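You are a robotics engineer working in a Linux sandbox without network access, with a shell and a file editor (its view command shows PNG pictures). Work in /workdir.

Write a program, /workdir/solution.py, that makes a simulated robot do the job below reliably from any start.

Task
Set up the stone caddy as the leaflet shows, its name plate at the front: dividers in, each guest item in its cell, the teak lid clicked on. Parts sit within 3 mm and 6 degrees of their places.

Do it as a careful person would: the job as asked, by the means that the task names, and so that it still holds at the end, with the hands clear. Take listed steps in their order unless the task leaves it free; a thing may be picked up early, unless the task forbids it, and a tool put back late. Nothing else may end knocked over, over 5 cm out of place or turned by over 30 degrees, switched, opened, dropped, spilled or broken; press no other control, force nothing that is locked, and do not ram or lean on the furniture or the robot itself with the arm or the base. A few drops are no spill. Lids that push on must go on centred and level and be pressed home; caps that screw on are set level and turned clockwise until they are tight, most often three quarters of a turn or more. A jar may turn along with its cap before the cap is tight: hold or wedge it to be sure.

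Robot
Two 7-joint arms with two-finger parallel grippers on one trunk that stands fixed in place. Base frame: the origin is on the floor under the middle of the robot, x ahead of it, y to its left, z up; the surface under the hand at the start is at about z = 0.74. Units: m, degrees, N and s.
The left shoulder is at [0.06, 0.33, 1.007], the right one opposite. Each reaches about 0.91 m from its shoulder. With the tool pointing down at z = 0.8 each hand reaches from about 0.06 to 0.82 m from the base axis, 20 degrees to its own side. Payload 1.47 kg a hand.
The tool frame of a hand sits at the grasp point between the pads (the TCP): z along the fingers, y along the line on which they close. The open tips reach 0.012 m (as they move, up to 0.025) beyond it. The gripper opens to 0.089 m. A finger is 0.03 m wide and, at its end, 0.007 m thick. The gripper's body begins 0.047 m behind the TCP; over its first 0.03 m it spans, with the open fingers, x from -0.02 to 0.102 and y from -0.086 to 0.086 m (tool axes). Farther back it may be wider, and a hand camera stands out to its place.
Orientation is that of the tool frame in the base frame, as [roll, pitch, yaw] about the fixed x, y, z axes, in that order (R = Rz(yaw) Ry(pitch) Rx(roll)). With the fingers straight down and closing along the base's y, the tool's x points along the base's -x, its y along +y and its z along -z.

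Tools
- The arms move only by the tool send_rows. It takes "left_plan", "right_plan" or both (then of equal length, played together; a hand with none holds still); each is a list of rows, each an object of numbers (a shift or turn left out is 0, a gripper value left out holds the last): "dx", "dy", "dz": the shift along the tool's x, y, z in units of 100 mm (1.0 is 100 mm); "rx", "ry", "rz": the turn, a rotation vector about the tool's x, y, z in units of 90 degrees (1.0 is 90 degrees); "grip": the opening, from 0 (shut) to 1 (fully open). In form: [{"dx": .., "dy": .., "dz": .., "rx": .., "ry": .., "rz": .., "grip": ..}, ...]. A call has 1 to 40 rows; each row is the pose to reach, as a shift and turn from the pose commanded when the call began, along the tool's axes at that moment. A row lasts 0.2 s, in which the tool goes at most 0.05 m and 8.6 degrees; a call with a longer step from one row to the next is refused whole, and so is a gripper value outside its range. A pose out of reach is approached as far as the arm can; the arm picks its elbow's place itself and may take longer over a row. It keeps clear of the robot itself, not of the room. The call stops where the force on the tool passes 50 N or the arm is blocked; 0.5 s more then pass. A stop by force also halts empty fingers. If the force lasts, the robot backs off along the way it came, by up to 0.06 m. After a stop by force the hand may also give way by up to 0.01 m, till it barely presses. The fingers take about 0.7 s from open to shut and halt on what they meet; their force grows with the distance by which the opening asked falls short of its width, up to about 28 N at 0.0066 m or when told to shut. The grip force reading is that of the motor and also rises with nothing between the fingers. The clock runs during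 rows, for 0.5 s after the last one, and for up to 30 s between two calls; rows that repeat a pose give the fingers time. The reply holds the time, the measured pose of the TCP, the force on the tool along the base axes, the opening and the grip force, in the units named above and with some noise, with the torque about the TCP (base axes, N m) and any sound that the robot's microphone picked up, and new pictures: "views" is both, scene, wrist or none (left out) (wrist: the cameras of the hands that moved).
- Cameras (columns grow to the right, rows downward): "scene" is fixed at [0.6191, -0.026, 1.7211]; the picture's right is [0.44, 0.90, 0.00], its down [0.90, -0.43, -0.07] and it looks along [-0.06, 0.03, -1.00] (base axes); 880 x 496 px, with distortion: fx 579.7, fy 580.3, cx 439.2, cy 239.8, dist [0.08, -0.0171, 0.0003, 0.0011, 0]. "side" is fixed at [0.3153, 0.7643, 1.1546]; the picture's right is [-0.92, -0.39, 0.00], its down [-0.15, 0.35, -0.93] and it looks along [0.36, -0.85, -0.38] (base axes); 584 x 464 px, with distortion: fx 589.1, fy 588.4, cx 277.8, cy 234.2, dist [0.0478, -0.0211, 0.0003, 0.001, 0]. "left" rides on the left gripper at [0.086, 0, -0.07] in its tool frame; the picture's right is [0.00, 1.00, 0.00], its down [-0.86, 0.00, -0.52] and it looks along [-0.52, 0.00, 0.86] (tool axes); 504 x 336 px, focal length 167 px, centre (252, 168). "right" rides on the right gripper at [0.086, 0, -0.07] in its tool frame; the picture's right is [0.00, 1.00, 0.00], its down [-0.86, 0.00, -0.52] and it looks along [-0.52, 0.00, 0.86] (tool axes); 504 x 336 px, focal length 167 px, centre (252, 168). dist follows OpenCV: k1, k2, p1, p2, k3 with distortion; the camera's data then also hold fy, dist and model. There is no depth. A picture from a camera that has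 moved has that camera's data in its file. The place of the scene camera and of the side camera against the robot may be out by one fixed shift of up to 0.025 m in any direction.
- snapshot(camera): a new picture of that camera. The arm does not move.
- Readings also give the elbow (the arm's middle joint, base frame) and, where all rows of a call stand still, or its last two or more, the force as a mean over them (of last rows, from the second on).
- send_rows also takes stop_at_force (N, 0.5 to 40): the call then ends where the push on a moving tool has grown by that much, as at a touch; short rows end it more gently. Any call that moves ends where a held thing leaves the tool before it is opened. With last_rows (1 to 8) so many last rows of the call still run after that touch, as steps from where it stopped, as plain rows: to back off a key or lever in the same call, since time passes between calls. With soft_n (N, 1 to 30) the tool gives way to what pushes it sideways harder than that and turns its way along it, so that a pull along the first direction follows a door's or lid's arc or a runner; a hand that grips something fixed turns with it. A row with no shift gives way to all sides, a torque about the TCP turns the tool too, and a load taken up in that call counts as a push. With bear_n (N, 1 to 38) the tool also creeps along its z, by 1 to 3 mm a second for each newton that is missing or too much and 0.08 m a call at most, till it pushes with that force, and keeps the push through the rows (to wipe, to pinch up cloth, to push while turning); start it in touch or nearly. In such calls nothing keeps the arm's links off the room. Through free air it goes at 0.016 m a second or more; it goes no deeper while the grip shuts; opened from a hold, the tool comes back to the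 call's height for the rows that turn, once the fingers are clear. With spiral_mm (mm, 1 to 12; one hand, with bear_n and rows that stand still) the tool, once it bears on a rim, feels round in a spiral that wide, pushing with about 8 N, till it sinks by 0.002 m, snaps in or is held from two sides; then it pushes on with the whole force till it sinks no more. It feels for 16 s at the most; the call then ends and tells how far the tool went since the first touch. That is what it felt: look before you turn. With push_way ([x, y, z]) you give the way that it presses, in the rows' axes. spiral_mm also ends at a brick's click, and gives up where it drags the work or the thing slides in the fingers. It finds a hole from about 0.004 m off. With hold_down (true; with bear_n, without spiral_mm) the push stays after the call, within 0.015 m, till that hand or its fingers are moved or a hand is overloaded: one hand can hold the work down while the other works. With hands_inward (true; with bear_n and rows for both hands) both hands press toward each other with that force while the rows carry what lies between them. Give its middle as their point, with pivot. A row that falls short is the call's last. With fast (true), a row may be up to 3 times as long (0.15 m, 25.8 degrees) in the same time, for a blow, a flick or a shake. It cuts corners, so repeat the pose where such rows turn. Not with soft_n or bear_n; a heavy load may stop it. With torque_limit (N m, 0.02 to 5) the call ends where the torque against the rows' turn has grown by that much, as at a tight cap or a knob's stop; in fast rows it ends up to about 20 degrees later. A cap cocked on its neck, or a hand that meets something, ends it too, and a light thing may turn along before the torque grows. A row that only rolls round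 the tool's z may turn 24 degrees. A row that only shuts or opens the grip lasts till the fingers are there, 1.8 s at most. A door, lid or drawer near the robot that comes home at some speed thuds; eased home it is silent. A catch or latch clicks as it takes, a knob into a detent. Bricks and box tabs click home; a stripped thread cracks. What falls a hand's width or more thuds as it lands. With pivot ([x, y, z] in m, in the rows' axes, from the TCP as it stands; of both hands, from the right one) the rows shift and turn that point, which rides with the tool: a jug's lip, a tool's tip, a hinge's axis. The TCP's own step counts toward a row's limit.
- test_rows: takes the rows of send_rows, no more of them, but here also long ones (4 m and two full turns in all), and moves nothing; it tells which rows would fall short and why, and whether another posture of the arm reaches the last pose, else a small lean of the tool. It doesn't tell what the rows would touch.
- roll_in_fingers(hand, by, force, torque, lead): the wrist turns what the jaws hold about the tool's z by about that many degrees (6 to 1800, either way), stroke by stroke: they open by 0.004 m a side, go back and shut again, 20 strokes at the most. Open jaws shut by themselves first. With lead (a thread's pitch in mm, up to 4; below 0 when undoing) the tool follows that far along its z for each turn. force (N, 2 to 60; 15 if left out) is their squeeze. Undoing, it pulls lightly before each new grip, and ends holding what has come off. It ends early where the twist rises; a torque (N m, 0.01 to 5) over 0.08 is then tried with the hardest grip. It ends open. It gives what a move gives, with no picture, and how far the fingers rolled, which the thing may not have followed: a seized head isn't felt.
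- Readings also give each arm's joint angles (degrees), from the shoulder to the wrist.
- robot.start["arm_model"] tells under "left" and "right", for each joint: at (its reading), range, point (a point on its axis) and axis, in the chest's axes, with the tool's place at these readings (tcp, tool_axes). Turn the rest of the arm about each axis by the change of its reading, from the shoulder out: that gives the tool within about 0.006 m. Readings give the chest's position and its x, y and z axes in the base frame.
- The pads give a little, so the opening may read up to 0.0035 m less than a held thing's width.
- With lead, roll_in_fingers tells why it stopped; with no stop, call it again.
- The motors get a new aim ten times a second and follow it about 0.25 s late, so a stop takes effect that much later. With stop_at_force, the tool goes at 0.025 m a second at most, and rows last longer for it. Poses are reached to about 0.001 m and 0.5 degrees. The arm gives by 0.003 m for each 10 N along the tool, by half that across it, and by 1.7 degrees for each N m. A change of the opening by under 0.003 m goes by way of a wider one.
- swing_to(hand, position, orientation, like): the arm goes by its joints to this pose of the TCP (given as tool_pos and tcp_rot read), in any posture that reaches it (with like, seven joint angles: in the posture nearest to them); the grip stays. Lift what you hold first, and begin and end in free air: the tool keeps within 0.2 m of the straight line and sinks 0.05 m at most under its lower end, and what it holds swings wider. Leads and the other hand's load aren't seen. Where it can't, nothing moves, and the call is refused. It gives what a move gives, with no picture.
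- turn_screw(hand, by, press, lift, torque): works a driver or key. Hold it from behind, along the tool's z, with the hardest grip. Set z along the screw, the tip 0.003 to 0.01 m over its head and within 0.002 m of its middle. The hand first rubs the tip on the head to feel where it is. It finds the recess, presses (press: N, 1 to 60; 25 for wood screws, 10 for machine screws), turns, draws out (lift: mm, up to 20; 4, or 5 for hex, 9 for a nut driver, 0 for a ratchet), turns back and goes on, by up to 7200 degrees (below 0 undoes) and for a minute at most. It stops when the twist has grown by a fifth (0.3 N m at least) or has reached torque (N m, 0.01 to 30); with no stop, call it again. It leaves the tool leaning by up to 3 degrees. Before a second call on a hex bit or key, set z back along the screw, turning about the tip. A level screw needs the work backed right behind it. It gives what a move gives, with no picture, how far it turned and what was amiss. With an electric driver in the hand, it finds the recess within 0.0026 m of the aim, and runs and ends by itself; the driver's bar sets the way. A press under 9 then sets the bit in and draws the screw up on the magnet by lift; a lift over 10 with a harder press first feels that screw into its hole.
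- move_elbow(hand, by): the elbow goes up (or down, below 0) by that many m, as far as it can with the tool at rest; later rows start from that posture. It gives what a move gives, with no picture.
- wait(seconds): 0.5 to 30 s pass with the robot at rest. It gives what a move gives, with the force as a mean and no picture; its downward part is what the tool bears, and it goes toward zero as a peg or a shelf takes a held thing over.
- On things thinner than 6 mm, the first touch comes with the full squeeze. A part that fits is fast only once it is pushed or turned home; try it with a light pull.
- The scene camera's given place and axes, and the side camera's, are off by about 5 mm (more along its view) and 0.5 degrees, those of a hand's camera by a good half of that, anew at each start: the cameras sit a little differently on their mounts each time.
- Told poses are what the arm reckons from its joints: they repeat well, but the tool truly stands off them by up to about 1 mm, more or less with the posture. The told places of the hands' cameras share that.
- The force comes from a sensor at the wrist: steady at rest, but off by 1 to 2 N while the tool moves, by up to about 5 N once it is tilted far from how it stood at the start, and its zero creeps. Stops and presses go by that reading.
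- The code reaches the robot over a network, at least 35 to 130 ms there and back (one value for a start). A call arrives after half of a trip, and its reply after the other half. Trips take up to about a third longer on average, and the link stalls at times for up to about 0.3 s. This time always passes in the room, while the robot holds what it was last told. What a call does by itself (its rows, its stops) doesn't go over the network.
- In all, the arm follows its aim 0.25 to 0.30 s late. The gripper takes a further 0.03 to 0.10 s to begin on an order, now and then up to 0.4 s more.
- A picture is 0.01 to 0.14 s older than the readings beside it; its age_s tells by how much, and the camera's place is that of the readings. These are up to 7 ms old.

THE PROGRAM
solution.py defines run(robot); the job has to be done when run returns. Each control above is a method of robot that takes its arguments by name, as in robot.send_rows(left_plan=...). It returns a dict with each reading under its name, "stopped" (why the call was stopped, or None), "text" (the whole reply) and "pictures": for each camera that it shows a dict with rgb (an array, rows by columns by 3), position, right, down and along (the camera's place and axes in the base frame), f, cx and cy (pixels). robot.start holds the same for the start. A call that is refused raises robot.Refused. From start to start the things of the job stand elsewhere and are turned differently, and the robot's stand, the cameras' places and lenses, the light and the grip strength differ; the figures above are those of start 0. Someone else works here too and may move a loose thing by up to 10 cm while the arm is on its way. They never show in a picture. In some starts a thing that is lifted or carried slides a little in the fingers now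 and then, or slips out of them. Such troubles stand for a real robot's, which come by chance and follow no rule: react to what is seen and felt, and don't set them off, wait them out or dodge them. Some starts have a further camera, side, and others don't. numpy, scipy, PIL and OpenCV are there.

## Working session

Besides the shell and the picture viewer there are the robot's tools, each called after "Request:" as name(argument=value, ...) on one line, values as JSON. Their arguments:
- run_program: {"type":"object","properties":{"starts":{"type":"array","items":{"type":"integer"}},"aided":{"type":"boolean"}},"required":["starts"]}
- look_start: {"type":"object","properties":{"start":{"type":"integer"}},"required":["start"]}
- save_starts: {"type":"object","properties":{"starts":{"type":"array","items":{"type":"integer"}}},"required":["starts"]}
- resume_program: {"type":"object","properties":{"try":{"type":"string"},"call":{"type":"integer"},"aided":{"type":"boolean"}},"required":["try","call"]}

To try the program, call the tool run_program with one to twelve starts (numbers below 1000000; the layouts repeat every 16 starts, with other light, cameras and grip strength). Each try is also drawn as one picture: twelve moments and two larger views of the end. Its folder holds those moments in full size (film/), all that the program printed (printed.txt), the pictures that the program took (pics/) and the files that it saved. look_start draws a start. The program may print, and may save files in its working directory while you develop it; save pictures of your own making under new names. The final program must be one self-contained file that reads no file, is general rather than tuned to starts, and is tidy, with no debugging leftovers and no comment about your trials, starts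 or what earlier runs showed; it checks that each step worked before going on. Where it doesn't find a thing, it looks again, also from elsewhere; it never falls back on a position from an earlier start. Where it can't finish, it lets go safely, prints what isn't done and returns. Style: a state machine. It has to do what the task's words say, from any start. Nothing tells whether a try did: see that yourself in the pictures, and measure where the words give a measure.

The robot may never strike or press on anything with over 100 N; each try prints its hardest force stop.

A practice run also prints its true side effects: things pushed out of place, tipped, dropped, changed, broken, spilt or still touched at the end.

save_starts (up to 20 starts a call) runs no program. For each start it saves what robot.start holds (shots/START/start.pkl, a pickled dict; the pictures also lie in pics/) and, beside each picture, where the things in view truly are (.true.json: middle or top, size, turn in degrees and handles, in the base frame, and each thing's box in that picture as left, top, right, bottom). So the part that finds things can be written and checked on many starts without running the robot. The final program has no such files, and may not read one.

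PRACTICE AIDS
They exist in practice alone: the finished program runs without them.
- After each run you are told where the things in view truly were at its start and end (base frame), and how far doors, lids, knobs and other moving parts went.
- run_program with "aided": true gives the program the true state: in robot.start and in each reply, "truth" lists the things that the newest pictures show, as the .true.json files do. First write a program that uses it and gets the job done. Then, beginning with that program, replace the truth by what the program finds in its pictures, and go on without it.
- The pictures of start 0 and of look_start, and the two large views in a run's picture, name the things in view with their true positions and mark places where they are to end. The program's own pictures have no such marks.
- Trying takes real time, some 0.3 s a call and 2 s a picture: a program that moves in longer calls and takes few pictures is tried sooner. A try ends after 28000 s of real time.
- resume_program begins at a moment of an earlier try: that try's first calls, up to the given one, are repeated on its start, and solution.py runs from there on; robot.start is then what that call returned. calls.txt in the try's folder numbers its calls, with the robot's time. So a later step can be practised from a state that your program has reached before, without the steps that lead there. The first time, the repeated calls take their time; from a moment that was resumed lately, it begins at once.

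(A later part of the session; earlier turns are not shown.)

```bash
cd /workdir; cat src/i_job.py
```

```text
# ---------------------------------------------------------------------------------------------
# The job
# ---------------------------------------------------------------------------------------------

class Job:
    """The state machine. Each state is a method that returns the next state, or raises a
    Setback, which leads to the state recover."""

    MOST_ATTEMPTS = 30      # picks and setbacks, for any one part

    def __init__(self, robot):
        self.robot, self.world = robot, World()
        self.hands = [Hand(robot, 'left', 1), Hand(robot, 'right', -1)]
        self.scene = None                   # the newest view of the fixed camera
        self.hand, self.part, self.grasp = self.hands[0], None, None
        self.errand = None                  # the state for which the held part was taken
        self.way = []                       # the poses through which the caddy is to slide
        self.caddy_set = None               # where the caddy was found fit to be filled
        self.attempts = collections.Counter()
        self.fumbles = 0                    # setbacks since the held part was taken

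    def run(self):
        state = self.survey
        while state:
            try:
                state = state()
            except (Setback, self.robot.Refused) as setback:
                print('Setback:', setback)
                self.attempts[self.part] += 1
                state = self.recover
            if state and self.attempts[self.part] > self.MOST_ATTEMPTS:
                state = self.give_up

    # The states that see and decide

    def survey(self):
        """With the arms out of the way, sees where everything is."""
        for hand in self.hands:
            self.withdraw(hand)
        self.scene = self.snapshot('scene')
        self.world.survey(self.scene)
        if self.world.caddy.pose is None:
            return self.search
        return self.choose if self.world.front_known else self.read_plate

    def search(self):
        """Looks from elsewhere for what the fixed camera doesn't show. A part that isn't on the
        table may lie on the caddy."""
        world = self.world
        thing = world.caddy if world.caddy.pose is None else self.part
        for view in self.other_views():
            if world.find(view, thing):
                return self.choose if world.front_known else self.read_plate
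        if thing is self.part and thing.fell_near is None:
            thing.lose(world.caddy.middle)
        raise Setback('the %s is not to be seen' % thing.name)

    def read_plate(self):
        """Looks at the caddy's long sides from close by, to learn which has the name plate.
        If it shows on neither, the caddy is turned, so that its far side can be seen better."""
        world, caddy = self.world, self.world.caddy
        hand = self.nearest(caddy.middle)
        near_side = caddy.pose[:3, 1] * -np.sign(caddy.pose[0, 1])
        view = self.view_from(hand, caddy.middle + (0, 0, 0.13), bearing(near_side) + 45)
        world.measure_caddy([view], not world.fixes[hand.name].any())
        world.align_scene(self.scene)
        front = -near_side
        for side, askew in ((near_side, 0), (-near_side, 0), (near_side, 40), (near_side, -40)):
            place = caddy.middle + apply(turn('z', askew), side * 0.07) + (0, 0, 0.11)
            if world.plate_shows(self.view_from(hand, place, bearing(side) + askew), side):
                front, world.front_known = side, True
                break
        caddy.pose = caddy.pose @ turn('z', 180 * (caddy.pose[:3, 1] @ front > 0))
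        return self.survey if world.front_known else self.choose

    def choose(self):
        """Decides what is to be done next, and by which hand."""
        state = self.next_step()
        needs_camera = state in (self.examine, self.pick_to_shift, self.pick_to_insert)
        return self.calibrate if needs_camera and not self.hand.calibrated else state

    def calibrate(self):
        """Views the caddy from all round, to learn how the hand's camera sits on its mount."""
        world, hand, caddy = self.world, self.hand, self.world.caddy
        yaws = sorted((yaw_of(caddy.pose) + 45 + 90 * i for i in range(4)),
                      key=lambda yaw: hand.roll(pointing_down(*caddy.middle, yaw)))
        views = [self.view_from(hand, caddy.middle + (0, 0, 0.085), yaw) for yaw in yaws]
        world.measure_caddy(views, True)
        if not any(hand.calibrated for hand in self.hands):
            world.align_scene(self.scene)
        hand.calibrated = True
        return self.choose

    def examine(self):
        """Looks from three sides at a part that has fallen, to learn how it lies; and squarely at
        its faces, as long as it is in doubt which way up it is."""
        world, hand, part = self.world, self.hand, self.part
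        spot = world.likely_spot(self.scene, part)
        ahead = bearing(spot - hand.shoulder) + 20 * (self.attempts[part] % 3 - 1)
        views = [self.view_from(hand, spot + (0, 0, 0.09), ahead + yaw) for yaw in (-110, 0, 110)]
        part.pose = None
        if part is world.loose()[0] and not self.way and world.sits(views, part):
            return self.press if part is world.lid else self.tick_off
        if not world.locate(views, part, spot):
            self.attempts[part] += 1
            part.looked.append(spot)
            return self.search
        for side in [part.pose[:3, :3] @ way for _, way, _ in part.marks]:
            if part.in_doubt and abs(side[2]) < 0.7:
                views.append(self.view_from(hand, part.middle + side * 0.06 + (0, 0, 0.06), bearing(side)))
                world.judge_way_up(views, part)
        return self.choose

    # The states that handle things

    def slide(self):
        """Takes the caddy by a wall, and slides it over the table."""
        world, caddy, way, start = self.world, self.world.caddy, self.way, self.way[0]
        self.attempts[None] += 1
        while len(way) > 1:
            hand, grip, count = plan_wall_grip(world, self.hands, way)
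            self.travel(hand, hand.drawn_in(shift(z=0.07) @ caddy.pose @ grip), 0.036)
            world.measure_caddy([hand.look(world.fixes)], not world.fixes[hand.name].any())
            if length((caddy.pose - way[0])[:3, 3]) > 0.012:
                raise Setback('the caddy is not where it was')
            hand.follow([shift(z=0.03) @ caddy.pose @ grip], 0.02)
            if hand.feel(caddy.pose @ grip, 6, 0.005):
                raise Setback('the fingers met something beside the wall of the caddy')
            hand.grip(0)
            try:
                if abs(hand.gap - WALL) < 0.004:
                    hand.follow([pose @ grip for pose in way[1:count]], 0.015, rest=2)
                if abs(hand.gap - WALL) > 0.004:
                    raise Setback('the fingers lost the wall of the caddy')
                moved = hand.pose @ inverse(grip)
                world.move_caddy(standing(*moved[:2, 3], TABLE, yaw_of(moved)))
            finally:
                hand.grip(0.03)
                hand.follow([hand.drawn_in(shift(z=0.05) @ hand.aim)])
            way = way[count - 1:]
        self.way, self.caddy_set = [], caddy.middle
        if length((way[0] - start)[:2, 3]) > 0.05:
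            for hand in self.hands:
                hand.calibrated = False
        return self.survey

    def pick_to_shift(self):
        """Takes a part that is in the way, out of a serving hand's reach, or fallen."""
        self.attempts[self.part] += 1
        self.errand = self.put_right
        self.take(self.part.grasps)
        return self.errand

    def put_right(self):
        """A divider goes from hand to hand till one has it by a grasp that stands."""
        return self.hand_over if self.part.is_divider and not self.grasp.stands else self.set_down

    def drag(self):
        """Moves a part that the fingers can't get round away from what it lies on or against."""
        part = self.part
        self.attempts[part] += 1
        hand, tool, gap, stroke = plan_drag(self.world, self.hands, part)
        part.tried.append(tips_of(tool, gap))
        self.travel(hand, shift(z=0.03) @ tool, gap)
        bears = hand.feel(shift(z=-0.008 if gap else 0) @ tool, 4, 0.002)
        hand.feel(shift(*stroke - (0, 0, 0.001 * bears)) @ hand.aim, 10 if bears else 5)
        log('dragged', part.name, gap * 1000, bears, stroke * 1000, (hand.pose - tool)[:3, 3] * 1000, hand.load[0])
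        part.lose(part.middle + (hand.pose - tool)[:3, 3])
        hand.follow([hand.drawn_in(shift(*unit(stroke) * -0.003 + (0, 0, 0.04)) @ hand.aim)], 0.01)
        return self.survey

    def hand_over(self):
        """Passes the held divider to the other hand."""
        world, giver, part = self.world, self.hand, self.part
        taker = self.hands[self.hands.index(giver) - 1]
        meeting, grasp, taking = plan_meeting(giver, taker)
        self.travel(giver, meeting)
        tool = giver.pose @ taking
        taker.follow(plan_route(world, taker, tool @ shift(z=-0.08), 0.035), opening=0.035)
        taker.follow([tool @ shift(z=-0.03)], 0.02)
        if not taker.feel(tool, 4):
            taker.grip(grasp.shut)
        log('taker', taker.gap * 1000, taker.load[0], 'slant', grasp.slant)
        if not grasp.holds(taker.gap):
            taker.grip(0.035)
            taker.follow([tool @ shift(z=-0.08)], 0.02)
            raise Setback('the %s hand missed the %s' % (taker.name, part.name))
        self.let_go(0.008, 0.08)
        self.now_holds(taker, grasp, inverse(grasp.pose))
        return self.put_right

    def set_down(self):
        """Puts the held part on a free spot of the table, upright if the grasp allows."""
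        world, hand, part = self.world, self.hand, self.part
        servers = serving(self.hands, self.way[-1] if self.way else world.caddy.pose)
        spot = plan_spot(world, hand, part, self.grasp, servers, self.way)
        tool = spot @ inverse(hand.hold)
        self.travel(hand, shift(z=0.016) @ tool)
        hand.feel(shift(z=-0.006) @ tool, 3, 0.002)
        self.let_go(0.008)
        part.pose, part.rest = spot, 'upright' if self.grasp.stands else 'fallen'
        if part.in_doubt:
            part.fell_near = part.middle
        return self.survey

    def pick_to_insert(self):
        self.attempts[self.part] += 1
        self.errand = self.insert
        self.take([self.part.head])
        return self.errand

    def insert(self):
        """Brings the held part over its place, sights it in, and lowers it till it sits."""
        world, hand, part = self.world, self.hand, self.part
        spin = plan_insertion(world, hand, part)
        above = shift(z=part.entry + 0.014) @ world.place_of(part) @ spin @ inverse(hand.hold)
        while not part.is_divider and world.hidden([(above @ hand.hold)[:3, 3]],
                                                   apply(above, CAMERA_MOUNT))[0]:
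            above = shift(z=0.005) @ above
        self.travel(hand, hand.drawn_in(above))
        world.sight_in(hand.look(world.fixes), hand)
        seat = world.place_of(part) @ spin @ inverse(hand.hold)
        hand.settle(shift(z=part.entry + 0.008) @ seat)
        if not self.lower(seat):
            hand.follow([shift(z=part.entry + 0.014) @ seat], 0.01)
            raise Setback('the %s does not go home' % part.name)
        self.let_go(0.0013 if part is world.lid else PLAY)
        return self.check

    def check(self):
        """Looks whether the part, let go, sits at its place."""
        world, hand, part = self.world, self.hand, self.part
        hand.follow([hand.drawn_in(shift(z=0.02) @ hand.aim)])
        if not world.sits([hand.look(world.fixes)], part):
            part.lose(part.middle)
            raise Setback('the %s does not sit at its place' % part.name)
        return self.press if part is world.lid else self.tick_off

    def press(self):
        """Presses on the lid with the finger tips, harder and harder, till it has snapped home and
        bears a firm push."""
        hand, lid = self.hand, self.part
        top = pointing_down(*apply(lid.pose, (0, 0, lid.top + tip_reach(0))), yaw_of(hand.aim))
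        self.travel(hand, shift(z=0.012) @ top, 0)
        if hand.feel(shift(z=-0.004) @ top, 2.5, 0.0015):
            touch = hand.aim
            for depth in np.arange(0.002, 0.02, 0.002):
                if depth > 0.011 and self.snapped() or not hand.send([shift(z=-depth) @ touch] * 2):
                    break
                log('press', depth * 1000, (hand.pose - top)[:3, 3] * 1000, hand.load[0])
        hand.follow([shift(z=0.02) @ top], 0.01)
        if not self.snapped():
            lid.lose(lid.middle)
            raise Setback('the lid does not click')
        return self.tick_off

    def tick_off(self):
        self.part.placed = True
        return self.survey

    def recover(self):
        """Goes on after a setback: with the part if it is still held, else from a new survey.
        Every second time the part is put down instead, to be looked at and taken afresh."""
        hand, part = self.hand, self.hand.held
        if part:
            hand.grip(self.grasp.shut)
            if self.grasp.holds(hand.gap):
                self.fumbles += 1
                if self.fumbles % 2:
                    return self.errand
                part.in_doubt = True
                return self.set_down
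            hand.held = None
            part.lose(hand.pose[:3, 3])
        return self.survey

    def finish(self):
        """With the hands away, makes sure that the items all show in their cells."""
        for self.part in self.world.missing(self.scene):
            self.part.lose(self.part.middle)
            raise Setback('the %s is not in its cell' % self.part.name)
        print('The caddy is set up.')

    def give_up(self):
        """Puts down what is held, draws the hands back, and tells what is left."""
        hand, self.part = self.hand, self.hand.held
        with contextlib.suppress(Setback, self.robot.Refused):
            if hand.held:
                self.set_down()
        with contextlib.suppress(Setback, self.robot.Refused):
            if hand.held:
                hand.feel(shift(z=TABLE - hand.aim[2, 3]) @ hand.aim, 3)
                self.let_go(0.008)
            for hand in self.hands:
                self.withdraw(hand)
        left = [part.name for part in self.world.loose()]
        print('Not done:', ', '.join(left or ['the name plate is not at the front']))

    # Decisions, moves and looks that the states are made of

    def next_step(self):
        """Fallen parts are looked at first; then the caddy is set, and the next part goes in."""
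        world, caddy = self.world, self.world.caddy
        for self.part in world.loose():
            if self.part.fell_near is not None:
                self.hand = self.nearest(self.part.fell_near)
                return self.examine
        self.part = None
        if (self.caddy_set is None or length(caddy.middle - self.caddy_set) > 0.02
                or abs(wrap(yaw_of(caddy.pose) - FRONT_YAW)) > 4
                or not serving(self.hands, caddy.pose)):
            self.way, blockers = plan_slide(world, self.hands)
            if blockers:
                return self.step_to_shift(blockers[0])
            if self.way:
                return self.slide
            self.caddy_set = caddy.middle
        if not world.loose():
            return self.finish
        self.part = part = world.loose()[0]
        if part.pose is None:
            return self.search
        plan = plan_pick(world, serving(self.hands, caddy.pose), part, part.pose, [part.head])
        if plan is None or part.rest == 'astray':
            return self.step_to_shift(part)
        self.hand = plan[0]
        return self.pick_to_insert

    def step_to_shift(self, part):
        """A part that no hand can take is freed of a neighbour, or else dragged out."""
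        self.part = part
        plan = plan_pick(self.world, self.hands, part, part.pose, part.grasps)
        if plan is None:
            other = hemming(self.world, self.hands, part)
            plan = other and plan_pick(self.world, self.hands, other, other.pose, other.grasps)
            if plan is None:
                return self.drag
            self.part = other
        self.hand = plan[0]
        return self.pick_to_shift

    def nearest(self, place):
        return min(self.hands, key=lambda hand: length(place - hand.shoulder))

    def snapped(self):
        return any('snap' in hand.sounds for hand in self.hands)

    def travel(self, hand, goal, opening=None):
        for other in self.hands:
            if other is not hand:
                self.withdraw(other)
        hand.follow(plan_route(self.world, hand, goal, opening), opening=opening, rest=1)

    def withdraw(self, hand):
        if not hand.parked:
            roll = hand.wound()
            if hand.pose[2, 3] < 0.95 or abs(roll) > 120:
                x, y, _ = hand.shoulder + unit((hand.pose[:3, 3] - hand.shoulder) * (1, 1, 0)) * 0.4
                goal = pointing_down(x, y, 1.0, hand.azimuth(hand.pose) + np.clip(roll, -110, 110))
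                hand.follow(plan_route(self.world, hand, goal, None))
            hand.park()

    def snapshot(self, camera):
        picture = self.robot.snapshot(camera=camera)['pictures'][camera]
        return View(camera, picture, self.world.fixes)

    def view_from(self, hand, place, yaw):
        """A picture from about this place, or from as much higher as keeps the hand clear."""
        x, y, z = place
        roll = np.clip(hand.roll(pointing_down(x, y, z, yaw)), 5 - MOST_ROLL, MOST_ROLL - 5)
        yaw, skin = bearing(np.array(place) - hand.shoulder) + roll, gripper_points(FULL_GAP)
        while self.world.clearance(apply(hand.drawn_in(pointing_down(x, y, z, yaw)), skin)) < 0.016:
            x, z = x - 0.004, z + 0.006
        self.travel(hand, hand.drawn_in(pointing_down(x, y, z, yaw)), FULL_GAP)
        return hand.look(self.world.fixes)

    def other_views(self):
        """Views of the table by each hand in turn, taken as they are asked for."""
        for hand, (x, y, yaw) in itertools.product(self.hands, ((0.6, 0.1, 90), (0.5, 0.25, -90))):
            yield self.view_from(hand, (x, y * hand.side, 0.98), yaw * hand.side)

    def take(self, grasps):
        """Looks at the part from one side and from close above, then takes it and lifts it."""
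        world, hand, part = self.world, self.hand, self.part

        def plan():
            found = plan_pick(world, [hand], part, part.pose, grasps)
            if found is None:
                raise Setback('the %s hand cannot take the %s' % (hand.name, part.name))
            return found[1:]

        grasp, part.pose, play = plan()
        tool, top = part.pose @ grasp.pose, apply(part.pose, part.shape.corners)[:, 2].max()
        roll = hand.roll(tool)
        yaw = hand.azimuth(tool) + roll - np.copysign(60, roll)
        views = [self.view_from(hand, (*part.middle[:2], top + 0.055), yaw)]
        world.refine(views, part)
        grasp, part.pose, play = plan()
        tool, opening = part.pose @ grasp.pose, grasp.width + 2 * play
        back = (top + 0.008 - apply(tool, (0, 0, tip_reach(grasp.width)))[2]) / -tool[2, 2]
        self.travel(hand, hand.drawn_in(tool @ shift(z=-back - 0.02)), opening)
        hand.follow([hand.drawn_in(tool @ shift(z=-back))], 0.02, rest=1)
        world.refine(views + [hand.look(world.fixes)], part)
        tool = part.pose @ grasp.pose
        hand.follow([hand.drawn_in(tool @ shift(z=-back))])
        part.tried.append(tips_of(tool, grasp.width))
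        if hand.feel(tool, 5, 0.005):
            hand.follow([hand.aim @ shift(z=-back)])
            part.fell_near = part.middle
            raise Setback('the fingers met something beside the %s' % part.name)
        hand.follow([tool], rest=1)
        hold = inverse(grasp.pose)
        hold[[0, 2], 3] = (inverse(hand.pose) @ part.pose)[[0, 2], 3]
        hand.grip(grasp.shut)
        log('grip', part.name, hand.gap * 1000, hand.reply[hand.name + '_grip_force'], 'slant', grasp.slant, 'lean', lean_of(tool @ DOWN), 'play', play * 1000)
        if not grasp.holds(hand.gap):
            hand.grip(opening)
            hand.follow([hand.aim @ shift(z=-back)])
            raise Setback('the fingers missed the %s' % part.name)
        self.now_holds(hand, grasp, hold)
        hand.follow([shift(z=0.015) @ hand.aim], 0.005)

    def now_holds(self, hand, grasp, hold):
        self.hand, self.grasp, self.fumbles = hand, grasp, 0
        hand.held, hand.hold = self.part, hold
        self.part.pose, self.part.held, self.part.tried = None, True, []
        for either in self.hands:
            either.sounds = ''

    def lower(self, seat):
        """Lowers the held part gently. Where it catches, edges away from the touch and goes on.
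        Tells whether the tool came down to the seat."""
        hand, part = self.hand, self.part
        free = hand.load
        for _ in range(8):
            hand.feel(shift(z=seat[2, 3] - 0.004 - hand.aim[2, 3]) @ hand.aim, 2.5, 0.0015)
            height = hand.pose[2, 3] - seat[2, 3]
            log('lower', part.name, 'at', untwist(inverse(seat) @ hand.pose)[:3] * 1000, np.degrees(untwist(inverse(seat) @ hand.pose)[3:]))
            if not self.grasp.holds(hand.gap):
                raise Setback('the %s has slipped out' % part.name)
            if height < 0.002:
                return True
            hand.follow([shift(z=-0.0012) @ hand.aim], rest=2)
            force, torque = (hand.load - free) @ hand.pose[:3, :3]
            log('   push', untwist(inverse(seat) @ hand.pose)[:3] * 1000, force, torque)
            if force[2] > -0.7:
                continue
            if height < min(0.012, part.entry / 2):
                return True
            step = np.clip(0.0004 * force[:2], -0.0006, 0.0006)
            if not part.is_divider:     # a high touch is on a divider, a low one on the rim
                outward = self.world.caddy.pose[:3, :2] @ np.sign(part.home[:2, 3])
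                step += (0.0007 if height > 0.036 else -0.0007) * outward @ hand.pose[:3, :2]
            elif abs(force[1]) < -0.7 * force[2]:       # the torque tells which end touches
                touch = -torque[1] / force[2] - hand.hold[0, 3]
                step[0] -= 0.0007 * np.sign(touch) * (abs(touch) > 0.025)
            hand.follow([shift(z=0.003) @ hand.aim @ shift(*step)], rest=2)
        return False

    def let_go(self, play, away=0.02):
        """Opens the fingers, and draws them back till they are so far away from the part."""
        hand, part = self.hand, self.hand.held
        part.pose, part.held, hand.held = hand.pose @ hand.hold, False, None
        depth = tip_reach(self.grasp.width) - apply(hand.hold, part.shape.corners)[:, 2].min()
        hand.grip(self.grasp.width + 2 * play)
        hand.follow([hand.drawn_in(hand.aim @ shift(z=-depth - away))], 0.01)


def run(robot):
    Job(robot).run()
```

```bash
cd /workdir/dev; cat t13.py t14.py lib.py dbg.py tort.py tort_items.py drop.py build.sh; cat /tmp/loc.txt | cut -c1-170 | tail -70
```

```text
import sys; sys.path.insert(0,'/workdir/dev')
from lib import *
import lib,time,re,os
from multiprocessing import Pool
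SH=[]
lib.log=lambda *a: SH.append(a[4]) if a[0]=='locate' else None
def cases(pattern):
    for lg in sorted(glob.glob(pattern)):
        d=os.path.dirname(lg); cur=None
        for line in open(lg):
            m=re.match(r'\d+ #(\d+) > examine (.*) (left|right)$',line)
            if m: cur=(int(m[1]),m[2]); continue
            m=re.match(r'\d+ #(\d+) (track|locate) ',line)
            if m and cur:
                fs=[f for f in sorted(glob.glob(d+'/views/[0-9]*.pkl')) if cur[0]<int(f[-7:-4])<=int(m[1])]
                yield fs[-3:],cur[1]; cur=None
def one(c):
    fs,name=c
    L=[loadview(f) for f in fs]; w=L[-1][0]; views=[v for _,v,_ in L]
    for v in views: v.fixes=w.fixes
    part=[p for p in w.parts if p.name==name][0]; part.pose=None
    spot=np.mean([v.tool[:3,3] for v in views],0)
    T=[t for _,_,d in L for t in (d['truth'] or []) if name.replace('first ','').replace('second ','') in t['name']]
    if not T: return '%s %s no truth'%(fs[-1][5:],name)
    t=min(T,key=lambda t:length(spot[:2]-t['centre'][:2])); t0=time.time(); SH.clear()
    ok=w.locate(views,part,spot+np.random.default_rng(int(os.environ.get("SEED",0))).uniform(-.01,.01,3))
    s='%s %s true %s tilt %d: '%(fs[-1][14:].replace('/views',''),name,t['centre'],t['tilt'])
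    if ok: s+='%s err %.1f lean %.0f'%(part.rest,length(part.middle-t['centre'])*1000,lean_of(part.pose))
    else: s+='NOT FOUND'
    return s+' share %.2f'%(SH[0] if SH else 0)
if __name__=='__main__':
    with Pool(2) as p:
        for s in p.imap(one,list(cases(sys.argv[1]))): print(s)
import sys; sys.path.insert(0,'/workdir/dev')
from lib import *
d,n,name=sys.argv[1],int(sys.argv[2]),sys.argv[3]
fs=[f for f in sorted(glob.glob(f'/workdir/runs/{d}/views/[0-9]*.pkl')) if int(f[-7:-4])<=n][-3:]
L=[loadview(f) for f in fs]; w=L[-1][0]; views=[v for _,v,_ in L]
for v in views: v.fixes=w.fixes
part=[p for p in w.parts if p.name==name][0]; part.pose=None
spot=np.mean([v.tool[:3,3] for v in views],0)
ss=[Search(v,part,w.known(part)) for v in views]
sp=coloured_space(ss,spot); print(len(sp),np.median(sp,0),sp.min(0),sp.max(0))
w.locate(views,part,spot)
rows=[]
for s in ss:
    im=outline(s.view,[part] if part.pose is not None else [])
    m=s.view.rgb[:,:,::-1].astype(np.uint8).copy(); m[s.blind]//=2; m[s.own]=(255,0,255)
    rows.append(np.vstack([im,m])[:,52:452])
cv2.imwrite('/workdir/dev/out/a.png',np.hstack(rows))
import glob,pickle,json
exec(''.join(open(f).read() for f in sorted(glob.glob('/workdir/src/[a-y]_*.py'))))
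from common import load,truth,grid
def told_tool(d,h):
    T=shift(*d[h+'_tool_pos']);T[:3,:3]=Rotation.from_euler('xyz',d[h+'_tcp_rot'],degrees=True).as_matrix();return T
def overlay(view,matches,k=3,box=None,extra=()):
    im=cv2.resize(view.rgb[:,:,::-1].astype(np.uint8),None,fx=k,fy=k,interpolation=cv2.INTER_CUBIC)
    allp=[]
    for v,e,pts,pix,nrm,_ in matches:
        if v is not view: continue
        pose=e.frame(v)@e.pose
        P=e.shape.edges(apply(inverse(pose),v.pose[:3,3]))[0]
        for q in v.project(apply(pose,P)): cv2.circle(im,tuple(np.int32(np.round((q+.5)*k-.5))),1,(0,0,255),-1)
        if len(pts)==0: continue
        miss=((v.project(apply(pose,pts))-pix)*nrm).sum(1)
        for q,m in zip(pix,miss): cv2.circle(im,tuple(np.int32(np.round((q+.5)*k-.5))),1,(0,255,0) if abs(m)<.8 else (0,255,255),-1)
        if e.colours!=('finger',): allp.append(pix)
    if box and allp:
        c=(np.vstack(allp).min(0)+np.vstack(allp).max(0))/2*k
        im=cv2.warpAffine(im,np.array([[1,0,-int(c[0]-box/2)],[0,1,-int(c[1]-box/2)]],float),(box,box))
    return im
def misses(matches):
    return [((v.project(apply(e.frame(v)@e.pose,pts))-pix)*nrm).sum(1) for v,e,pts,pix,nrm,_ in matches]
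NM={'shampoo':'guest shampoo bottle','body lotion':'guest body lotion bottle','shower gel':'guest shower gel bottle','bath salts':'bath salts box','shower cap':'shower cap box','cotton jar':'cotton jar','teak lid':'teak lid','long divider':'long divider','first short divider':'short divider','second short divider':'short divider','caddy':'stone caddy'}
def outline(v,things,col=(0,255,0)):
    im=v.rgb[:,:,::-1].astype(np.uint8).copy()
    for th in things:
        mask,win=v.silhouette(th.shape,th.pose); full=np.zeros(v.size,np.uint8); full[win]=mask
        cv2.drawContours(im,cv2.findContours(full,0,1)[0],-1,col,1)
    return im
def surveyed(pic,T):
    w=World(); v=View('scene',pic,w.fixes); w.survey(v)
    t=[t for t in T if t['name']=='stone caddy'][0]; P=standing(*t['centre'][:2],TABLE,t['yaw'])
    v.fixes['scene'][:3]=-v.told[:3,:3].T@(w.caddy.pose[:3,3]-P[:3,3])
    fit([(v,[Estimate(w.caddy.shape,w.caddy.colours,P,np.zeros(6))])],camera_spread=(.02,.02,.015,.5,.5,.5))
    for th in w.known(): th.pose=None
    w.caddy.pose=P; w.survey(v); w.chart_room(v); w.front_known=True
    return w,v
def log(*a): print(*[np.round(x,2) if isinstance(x,(float,np.ndarray)) else x for x in a])
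class Fake:
    def __init__(s): s.start=load(0)
def hands(): return [Hand(Fake(),'left',1),Hand(Fake(),'right',-1)]
def true_world(s):
    T=truth(s); w,v=surveyed(load(s)['pictures']['scene'],T); return w,v
def loadview(path):
    d=pickle.load(open(path,'rb')); w=World(); w.fixes.update({c:f.copy() for c,f in d['state']['fixes'].items()})
    for t in [w.leaflet,w.caddy]+w.parts: t.pose,t.rest,t.placed=d['state']['things'][t.name]
    w.room+=1
    import os
    for f in sorted(glob.glob(os.path.dirname(path)+'/state*.pkl'))[:6]:
        th=pickle.load(open(f,'rb'))[2]; r=[th[p.name] for p in w.parts[:3]]
        if all(x[0] is not None and x[1]=='racked' for x in r): w.stand.pose=standing(*np.mean([x[0] for x in r],0)[:2,3],TABLE,yaw_of(r[0][0]))
    return w,View(d['camera'],d['picture'],w.fixes,d['tool'],d['gap']),d


# ---- development hooks ----
import pickle, time, os, traceback
_LOG = open('log.txt', 'w')
_T = [0.0]
def _fmt(a):
    if isinstance(a, (float, np.floating)): return '%.2f' % a
    if isinstance(a, np.ndarray): return '[' + ' '.join('%.2f' % x for x in a.ravel()) + ']'
    return str(a)
def log(*a):
    if a[0] == 'merit' and (a[3] is None or a[3] > 0.72): return
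    _LOG.write('%.0f #%d ' % (_T[0], _N[0]) + ' '.join(map(_fmt, a)) + '\n'); _LOG.flush()
_N = [0]
_fit0 = fit
_F = [0]
def fit(sightings, hiders=(), reaches=(4, 3, 2, 1.5), camera_spread=None):
    v0 = sightings[0][0]
    _fit0(sightings, hiders, reaches, camera_spread)
    if v0.tool is not None and len(sightings) != 3:
        m = [(v, e, *find_edges(v, e.shape, e.frame(v) @ e.pose, e.colours, list(hiders), 1.5)[:4]) for v, es in sightings for e in es]
        _F[0] += 1
        os.makedirs('fits', exist_ok=True)
        ims = []
        for view, _ in sightings[:4]:
            k = 2
            im = cv2.resize(view.rgb[:, :, ::-1].astype(np.uint8), None, fx=k, fy=k, interpolation=cv2.INTER_CUBIC)
            for v, e, pts, pix, nrm, _ in m:
                if v is not view: continue
                pose = e.frame(v) @ e.pose
                for q in v.project(apply(pose, e.shape.edges(apply(inverse(pose), v.pose[:3, 3]))[0])):
                    cv2.circle(im, tuple(np.int32(np.round((q + .5) * k - .5))), 0, (0, 0, 255), -1)
                if len(pts):
                    miss = ((v.project(apply(pose, pts)) - pix) * nrm).sum(1)
                    for q, d in zip(pix, miss):
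                        cv2.circle(im, tuple(np.int32(np.round((q + .5) * k - .5))), 1, (0, 255, 0) if abs(d) < .8 else (0, 255, 255), -1)
            ims.append(im[60:600, 204:804])
        cv2.imwrite('fits/%03d_%d.jpg' % (_N[0], _F[0]), np.hstack(ims))
_view0 = View.__init__
def _view(self, camera, picture, *a, **k):
    _view0(self, camera, picture, *a, **k); self.picture = picture
    os.makedirs('views', exist_ok=True)
    w = _JOB[0].world if _JOB else None
    state = w and dict(fixes={c: f.copy() for c, f in w.fixes.items()}, things={t.name: (t.pose, t.rest, getattr(t, 'placed', False)) for t in [w.leaflet, w.caddy] + w.parts}, held={h.name: (h.held and h.held.name, h.hold) for h in _JOB[0].hands})
    if _TR[0] and w:
        for h in _JOB[0].hands:
            if h.held and h.name == camera:
                mid = apply(h.pose @ h.hold, h.held.shape.middle)
                ts = [t for t in _TR[0] if h.held.name.replace('first ', '').replace('second ', '') in t['name']]
                if ts:
                    t = min(ts, key=lambda t: length(mid - t['centre']))
                    log('  true-hold', (np.array(t['centre']) - mid) @ h.pose[:3, :3] * 1000, 'tilt', t['tilt'])
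    if _TR[0] and w and camera == 'scene':
        for th in w.known(w.leaflet):
            nm = th.name.replace('first ', '').replace('second ', '')
            ts = [t for t in _TR[0] if nm in t['name']]
            if ts:
                t = min(ts, key=lambda t: length(th.middle - t['centre']))
                if length(th.middle - t['centre']) > 0.006 or t['tilt'] > 2: log('  TRUE', th.name, (np.array(t['centre']) - th.middle) * 1000, 'tilt', t['tilt'])
        for th in w.parts:
            if th.pose is None: log('  TRUE missing', th.name, [(t['centre'], t['yaw'], t['tilt']) for t in _TR[0] if th.name.replace('first ', '').replace('second ', '') in t['name']]) if w.front_known else None
    pickle.dump(dict(camera=camera, picture=picture, tool=self.tool, gap=self.gap, state=state, truth=_TR[0]), open('views/%03d.pkl' % _N[0], 'wb'))
View.__init__ = _view
_JOB, _TR = [], [None]
def _inject(robot, k): return robot.send_rows(**k)
class _Spy:
    def __init__(s, r): s.r = r; s.start = r.start; s.Refused = r.Refused
    def __getattr__(s, n):
        def call(**k):
            _N[0] += 1
            r = _inject(s.r, k) if n == 'send_rows' else getattr(s.r, n)(**k)
            _T[0] = r.get('t', _T[0]); _TR[0] = r.get('truth')
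            snd = {k: v for k, v in r.items() if not k.startswith(('left_', 'right_', 'chest')) and k not in ('t', 'text', 'pictures', 'truth', 'stopped') and 'allow a turn' not in k and 'stopped in' not in k and k != 'taken'}
            if r.get('stopped') and 'as much as was asked' not in r['stopped'] or snd: log('  !', n, r.get('stopped'), snd)
            return r
        return call
def _traced(name):
    f = getattr(Job, name)
    def g(self, *a):
        t = time.process_time()
        log('>', name, self.part and self.part.name, self.hand and self.hand.name)
        if name in ('choose',): pickle.dump((self.world.fixes, self.world.room, {t.name: (t.pose, t.rest, getattr(t, 'placed', False)) for t in [self.world.leaflet, self.world.caddy] + self.world.parts}, [h.calibrated for h in self.hands], self.caddy_set), open('views/state%03d.pkl' % _N[0], 'wb'))
        try: return f(self, *a)
        except Exception as e:
            log('  EXC', repr(e)); raise
    setattr(Job, name, g)
for _n, _f in list(vars(Job).items()):
    if callable(_f) and _f.__code__.co_argcount == 1 and _n not in ('run', 'snapped', 'next_step', 'other_views', 'tick_off'): _traced(_n)
def run(robot):
    job = Job(_Spy(robot)); _JOB.append(job); t = time.process_time()
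    if os.path.exists('/workdir/dev/resume.pkl'):
        fixes, job.world.room, things, cal, job.caddy_set = pickle.load(open('/workdir/dev/resume.pkl', 'rb'))
        job.world.fixes.update(fixes); job.world.front_known = True
        for th in [job.world.leaflet, job.world.caddy] + job.world.parts: th.pose, th.rest, th.placed = things[th.name]
        for h, c in zip(job.hands, cal): h.calibrated = c
    try: job.run()
    except Exception: log(traceback.format_exc()); raise
    log('cpu', time.process_time() - t)

# ---- repeated injected drops ----
_RNG = np.random.default_rng(int.from_bytes(os.urandom(4), 'big'))
_COUNT = collections.Counter()
_DROP = [None]
_TIMES = lambda part: 3 if part.is_divider else 0
_LAST = 'second short divider'
_travel0 = Job.travel
def _travel(self, hand, goal, opening=None):
    part = hand.held
    if part and self.errand == self.insert and _COUNT[part.name] < _TIMES(part) and self.grasp is part.head:
        w = self.world
        for other in self.hands:
            if other is not hand: self.withdraw(other)
        where = 'stand' if part.is_divider and _RNG.random() < 0.5 else 'caddy'
        for _ in range(200):
            heading = apply(turn('z', _RNG.uniform(0, 360)), (0.025, 0, 0))
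            if where == 'stand':
                pose = w.stand.pose @ standing(_RNG.uniform(-.04, .04), _RNG.uniform(-.075, .075), _RNG.uniform(.03, .1), _RNG.normal(0, 20) + 180 * _RNG.integers(2))
                tool = pose @ inverse(hand.hold)
            else:
                tool = shift(*_RNG.uniform(-.07, .07, 2), _RNG.uniform(0, .04)) @ goal @ turn('z', _RNG.normal(0, 15))
            way = [shift(*heading * s * _RNG.choice([0, 1])) @ tool for s in (-1,)] + [tool] * 1
            way = [way[0], tool, shift(*(tool - way[0])[:3, 3]) @ tool]
            skin = np.vstack([gripper_points(0.05), apply(hand.hold, part.shape.skin)])
            if all(map(hand.reaches, way)) and w.clearance(swept(way, skin)) > 0.008: break
        _travel0(self, hand, way[0])
        _COUNT[part.name] += 1
        _DROP[0] = 0, hand.gap
        hand.send(way + way[-1:] * 2)
        log('INJECTED drop', part.name, 'over', where, 'attempts before', self.attempts[part])
        self.attempts[part] = 0
        self.robot.wait(seconds=1.0)
        raise Setback('injected drop of the ' + part.name)
    _travel0(self, hand, goal, opening)
Job.travel = _travel
def _inject(robot, k):
    if _DROP[0]:
        (row, gap), _DROP[0] = _DROP[0], None
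        for r in (k.get('left_plan') or k.get('right_plan'))[row:]: r['grip'] = (gap + 0.014) / FULL_GAP
    return robot.send_rows(**k)
Job.MOST_ATTEMPTS = 12
_tick0 = Job.tick_off
def _tick(self):
    log('DONE', self.part.name, 'attempts', self.attempts[self.part])
    state = _tick0(self)
    return state if self.part.name != _LAST else self.give_up
Job.tick_off = _tick

_TIMES = lambda part: 0 if part.is_divider else 3 if part.name == 'teak lid' else 1 if part.name in ('shampoo', 'body lotion', 'shower gel') else 2
_LAST = 'none'

# ---- injected drops ----
_RNG = np.random.default_rng(int.from_bytes(os.urandom(4), 'big'))
_PLAN = {}
_DROP = [None]
_travel0 = Job.travel
def _travel(self, hand, goal, opening=None):
    if hand.held and self.errand == self.insert and hand.held.name not in _PLAN:
        _PLAN[hand.held.name] = 1
        if _RNG.random() < 0.4:
            for other in self.hands:
                if other is not hand: self.withdraw(other)
            route = plan_route(self.world, hand, goal, opening)
            way = [step for a, b in zip([hand.aim] + route, route) for step in between(a, b, 0.04)]
            dist = np.r_[0, np.cumsum([length((b - a)[:3, 3]) + 0.003 for a, b in zip(way, way[1:])])]
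            k = int(np.searchsorted(dist, _RNG.random() ** 0.7 * dist[-1]))
            way += way[-1:] * 3
            first = max(k + 3 - 20, 0)
            if first and not hand.send(way[:first]): raise Setback('stopped before the injected drop: %s' % hand.reply['stopped'])
            _DROP[0] = k - first, hand.gap
            hand.send(way[first:k + 3])
            log('INJECTED drop', hand.held.name, 'row', k, 'of', len(way) - 3, 'from goal', (way[k] - goal)[:3, 3] * 1000)
            self.robot.wait(seconds=1.0)
            raise Setback('injected drop of the ' + hand.held.name)
    _travel0(self, hand, goal, opening)
Job.travel = _travel
def _inject(robot, k):
    if _DROP[0]:
        (row, gap), _DROP[0] = _DROP[0], None
        for r in (k.get('left_plan') or k.get('right_plan'))[row:]: r['grip'] = (gap + 0.012) / FULL_GAP
    return robot.send_rows(**k)
Job.MOST_ATTEMPTS = 14
_give0 = Job.give_up
def _give(self):
    part = self.part
    if part is None or self.hand.held or part.placed: return _give0(self)
    print('SKIPPED', part.name); log('SKIPPED', part.name)
    part.pose, part.placed, part.fell_near = self.world.place_of(part), True, None
    self.part = None; self.world.missing = lambda view: []
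    return self.survey
Job.give_up = _give
#!/bin/bash
# usage: build.sh [extra dev files]
cd /workdir && cat src/[a-y]_*.py "$@" > solution.py && python -c "compile(open('solution.py').read(),'s','exec')"
026_start18/262.pkl long divider true [0.516, 0.056, 0.787] tilt 12: astray err 1.7 lean 12 share 0.91
026_start22/088.pkl long divider true [0.608, 0.234, 0.777] tilt 0: astray err 1.6 lean 0 share 0.90
026_start22/134.pkl long divider true [0.753, 0.214, 0.742] tilt 90: fallen err 1.4 lean 90 share 0.75
026_start22/197.pkl long divider true [0.541, 0.002, 0.789] tilt 13: astray err 1.8 lean 13 share 0.98
026_start22/275.pkl first short divider true [0.494, -0.004, 0.79] tilt 90: astray err 1.3 lean 90 share 0.86
026_start22/331.pkl first short divider true [0.594, 0.023, 0.789] tilt 89: astray err 0.6 lean 89 share 0.89
026_start22/388.pkl first short divider true [0.583, 0.182, 0.754] tilt 90: astray err 1.5 lean 90 share 0.84
026_start22/468.pkl second short divider true [0.632, 0.343, 0.742] tilt 90: fallen err 1.4 lean 90 share 0.68
026_start22/522.pkl second short divider true [0.637, -0.166, 0.76] tilt 0: upright err 1.6 lean 0 share 0.91
026_start25/108.pkl long divider true [0.628, 0.031, 0.76] tilt 0: upright err 1.2 lean 0 share 0.98
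026_start25/135.pkl long divider true [0.654, 0.195, 0.742] tilt 90: fallen err 1.4 lean 90 share 0.77
026_start25/198.pkl long divider true [0.545, 0.066, 0.788] tilt 12: astray err 0.9 lean 12 share 0.99
026_start25/268.pkl first short divider true [0.619, 0.235, 0.76] tilt 0: upright err 1.0 lean 0 share 0.97
026_start25/294.pkl first short divider true [0.53, 0.021, 0.812] tilt 17: astray err 0.7 lean 17 share 0.94
026_start25/339.pkl first short divider true [0.541, 0.104, 0.796] tilt 46: astray err 3.5 lean 52 share 0.81
026_start25/362.pkl first short divider true [0.542, 0.192, 0.742] tilt 90: fallen err 0.9 lean 90 share 0.81
026_start25/393.pkl first short divider true [0.427, -0.19, 0.76] tilt 0: upright err 0.6 lean 0 share 0.97
026_start25/416.pkl first short divider true [0.441, -0.148, 0.76] tilt 0: upright err 0.8 lean 0 share 0.93
026_start25/467.pkl second short divider true [0.776, 0.253, 0.742] tilt 90: fallen err 1.2 lean 90 share 0.78
026_start25/523.pkl second short divider true [0.609, 0.209, 0.742] tilt 90: fallen err 1.2 lean 90 share 0.75
026_start25/537.pkl second short divider true [0.655, 0.181, 0.742] tilt 90: fallen err 0.9 lean 90 share 0.79
026_start25/591.pkl second short divider true [0.738, 0.243, 0.76] tilt 0: upright err 1.4 lean 0 share 0.95
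033_start16/167.pkl shampoo true [0.303, 0.16, 0.758] tilt 90: astray err 1.0 lean 90 share 0.83
033_start16/247.pkl body lotion true [0.355, 0.136, 0.758] tilt 90: astray err 1.3 lean 90 share 0.92
033_start16/319.pkl shower gel true [0.652, 0.027, 0.758] tilt 90: fallen err 0.8 lean 90 share 0.81
033_start16/344.pkl shower gel true [0.657, 0.073, 0.758] tilt 90: astray err 1.6 lean 90 share 0.77
033_start16/424.pkl bath salts true [0.423, 0.052, 0.769] tilt 0: upright err 1.2 lean 0 share 0.92
033_start16/451.pkl bath salts true [0.392, 0.1, 0.769] tilt 180: upright err 1.0 lean 180 share 0.92
033_start16/481.pkl bath salts true [0.366, 0.09, 0.758] tilt 90: fallen err 1.4 lean 90 share 0.98
033_start16/552.pkl shower cap true [0.43, 0.028, 0.758] tilt 90: fallen err 7.3 lean 90 share 0.53
033_start16/568.pkl shower cap true [0.43, 0.028, 0.758] tilt 90: fallen err 1.5 lean 90 share 0.98
033_start16/615.pkl shower cap true [0.445, -0.039, 0.758] tilt 90: fallen err 1.3 lean 90 share 0.88
033_start16/687.pkl cotton jar true [0.445, 0.085, 0.766] tilt 0: upright err 1.4 lean 0 share 0.79
033_start16/714.pkl cotton jar true [0.429, 0.021, 0.758] tilt 90: fallen err 0.6 lean 90 share 0.74
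033_start16/789.pkl teak lid true [0.405, 0.089, 0.747] tilt 0: upright err 0.4 lean 0 share 0.88
033_start16/816.pkl teak lid true [0.364, 0.046, 0.747] tilt 180: upright err 1.1 lean 180 share 0.95
033_start16/880.pkl teak lid true [0.441, 0.102, 0.747] tilt 0: upright err 0.5 lean 0 share 0.92
033_start18/114.pkl first short divider true [0.7, 0.266, 0.746] tilt 81: astray err 1.3 lean 81 share 0.79
033_start18/204.pkl second short divider true [0.618, 0.268, 0.766] tilt 0: racked err 1.1 lean 0 share 0.92
033_start18/277.pkl shampoo true [0.579, -0.006, 0.801] tilt 105: astray err 1.4 lean 106 share 0.88
033_start18/293.pkl shampoo true [0.579, -0.006, 0.801] tilt 105: astray err 1.4 lean 105 share 0.85
033_start18/305.pkl shampoo true [0.579, -0.006, 0.801] tilt 105: astray err 1.8 lean 107 share 0.86
033_start18/321.pkl shampoo true [0.579, -0.006, 0.801] tilt 105: astray err 1.8 lean 107 share 0.86
033_start18/334.pkl shampoo true [0.579, -0.006, 0.801] tilt 105: astray err 1.5 lean 106 share 0.85
033_start18/346.pkl shampoo true [0.579, -0.006, 0.801] tilt 105: astray err 1.8 lean 107 share 0.87
033_start19/170.pkl shampoo true [0.519, -0.061, 0.8] tilt 0: astray err 3.3 lean 179 share 0.48
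033_start19/197.pkl shampoo true [0.519, -0.061, 0.8] tilt 0: astray err 5.2 lean 177 share 0.48
033_start19/265.pkl body lotion true [0.55, -0.235, 0.758] tilt 90: fallen err 3.9 lean 90 share 0.40
033_start19/290.pkl body lotion true [0.462, -0.294, 0.758] tilt 90: fallen err 1.6 lean 90 share 0.41
033_start19/379.pkl shower gel true [0.569, -0.158, 0.786] tilt 0: upright err 0.3 lean 0 share 0.69
033_start19/430.pkl bath salts true [0.429, -0.03, 0.769] tilt 180: upright err 1.0 lean 0 share 0.87
033_start19/457.pkl bath salts true [0.49, 0.053, 0.769] tilt 180: upright err 0.9 lean 0 share 0.91
033_start19/508.pkl shower cap true [0.455, -0.094, 0.758] tilt 90: NOT FOUND share 0.21
033_start19/521.pkl shower cap true [0.455, -0.094, 0.758] tilt 90: fallen err 1.2 lean 90 share 0.87
033_start19/551.pkl shower cap true [0.394, -0.09, 0.758] tilt 90: fallen err 1.4 lean 90 share 0.88
033_start19/595.pkl shower cap true [0.516, -0.209, 0.767] tilt 108: astray err 1.0 lean 72 share 0.89
033_start19/614.pkl shower cap true [0.516, -0.209, 0.767] tilt 108: astray err 0.9 lean 108 share 0.82
033_start19/711.pkl cotton jar true [0.452, -0.061, 0.758] tilt 90: fallen err 1.2 lean 90 share 0.68
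033_start19/755.pkl cotton jar true [0.504, -0.055, 0.81] tilt 34: NOT FOUND share 0.28
033_start19/768.pkl cotton jar true [0.504, -0.055, 0.81] tilt 34: astray err 2.1 lean 34 share 0.65
033_start19/781.pkl cotton jar true [0.504, -0.055, 0.81] tilt 34: astray err 2.5 lean 34 share 0.65
033_start19/794.pkl cotton jar true [0.504, -0.055, 0.81] tilt 34: astray err 2.3 lean 33 share 0.62
033_start19/807.pkl cotton jar true [0.504, -0.055, 0.81] tilt 34: astray err 2.2 lean 34 share 0.71
033_start19/822.pkl cotton jar true [0.504, -0.055, 0.81] tilt 34: astray err 82.6 lean 45 share 0.50
033_start19/841.pkl cotton jar true [0.504, -0.055, 0.81] tilt 34: astray err 2.4 lean 34 share 0.71
033_start19/854.pkl cotton jar true [0.504, -0.055, 0.81] tilt 34: astray err 2.3 lean 34 share 0.73
033_start19/867.pkl cotton jar true [0.504, -0.055, 0.81] tilt 34: astray err 2.3 lean 34 share 0.73
033_start19/880.pkl cotton jar true [0.504, -0.055, 0.81] tilt 34: astray err 2.4 lean 33 share 0.70
033_start23/170.pkl shampoo true [0.583, 0.09, 0.758] tilt 90: fallen err 1.2 lean 90 share 0.73
033_start23/269.pkl body lotion true [0.455, 0.073, 0.811] tilt 47: astray err 1.4 lean 47 share 0.77
```

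```bash
cd /workdir/dev; python t14.py 033_start19 170 shampoo; cp out/a.png out/a1.png; python t14.py 033_start19 265 'body lotion'; cp out/a.png out/a2.png
```

```text
193 [ 0.52406667 -0.0653      0.79      ] [ 0.50806667 -0.0813      0.762     ] [ 0.53606667 -0.0493      0.818     ]
locate shampoo astray 0.91 0.48 347 [520.13 -61.06 794.9 ] z [-0.05 -0.05 -1.  ]
locate shampoo astray 0.93 0.36 375 [520.86 -60.24 809.15] z [0.13 0.07 0.99]
locate shampoo astray 1.0 0.23 406 [531.7  -72.62 803.57] z [-0.66  0.75  0.05]
locate shampoo astray 0.95 0.28 363 [521.65 -60.92 804.49] z [-0.18 -0.02 -0.98]
locate shampoo astray 0.99 0.2 411 [524.3  -65.3  804.25] z [-0.55  0.64 -0.54]
locate shampoo astray 0.99 0.2 445 [522.51 -60.78 806.69] z [-0.49  0.72 -0.5 ]
927 [ 0.5514     -0.25023333  0.762     ] [ 0.5234     -0.28223333  0.742     ] [ 0.5714     -0.20223333  0.79      ]
locate body lotion fallen 0.96 0.4 419 [ 550.15 -237.6   758.3 ] z [-0.23 -0.97  0.  ]
locate body lotion fallen 0.97 0.38 419 [ 549.91 -238.59  758.3 ] z [-0.24 -0.97  0.  ]
locate body lotion fallen 0.96 0.39 419 [ 550.15 -237.6   758.3 ] z [-0.23 -0.97  0.  ]
locate body lotion fallen 0.96 0.39 419 [ 550.15 -237.6   758.29] z [-0.23 -0.97  0.  ]
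locate body lotion astray 1.0 0.44 406 [ 549.48 -237.58  758.41] z [-0.21 -0.97  0.11]
locate body lotion astray 1.0 0.44 404 [ 549.41 -237.57  758.46] z [-0.21 -0.97  0.12]
```

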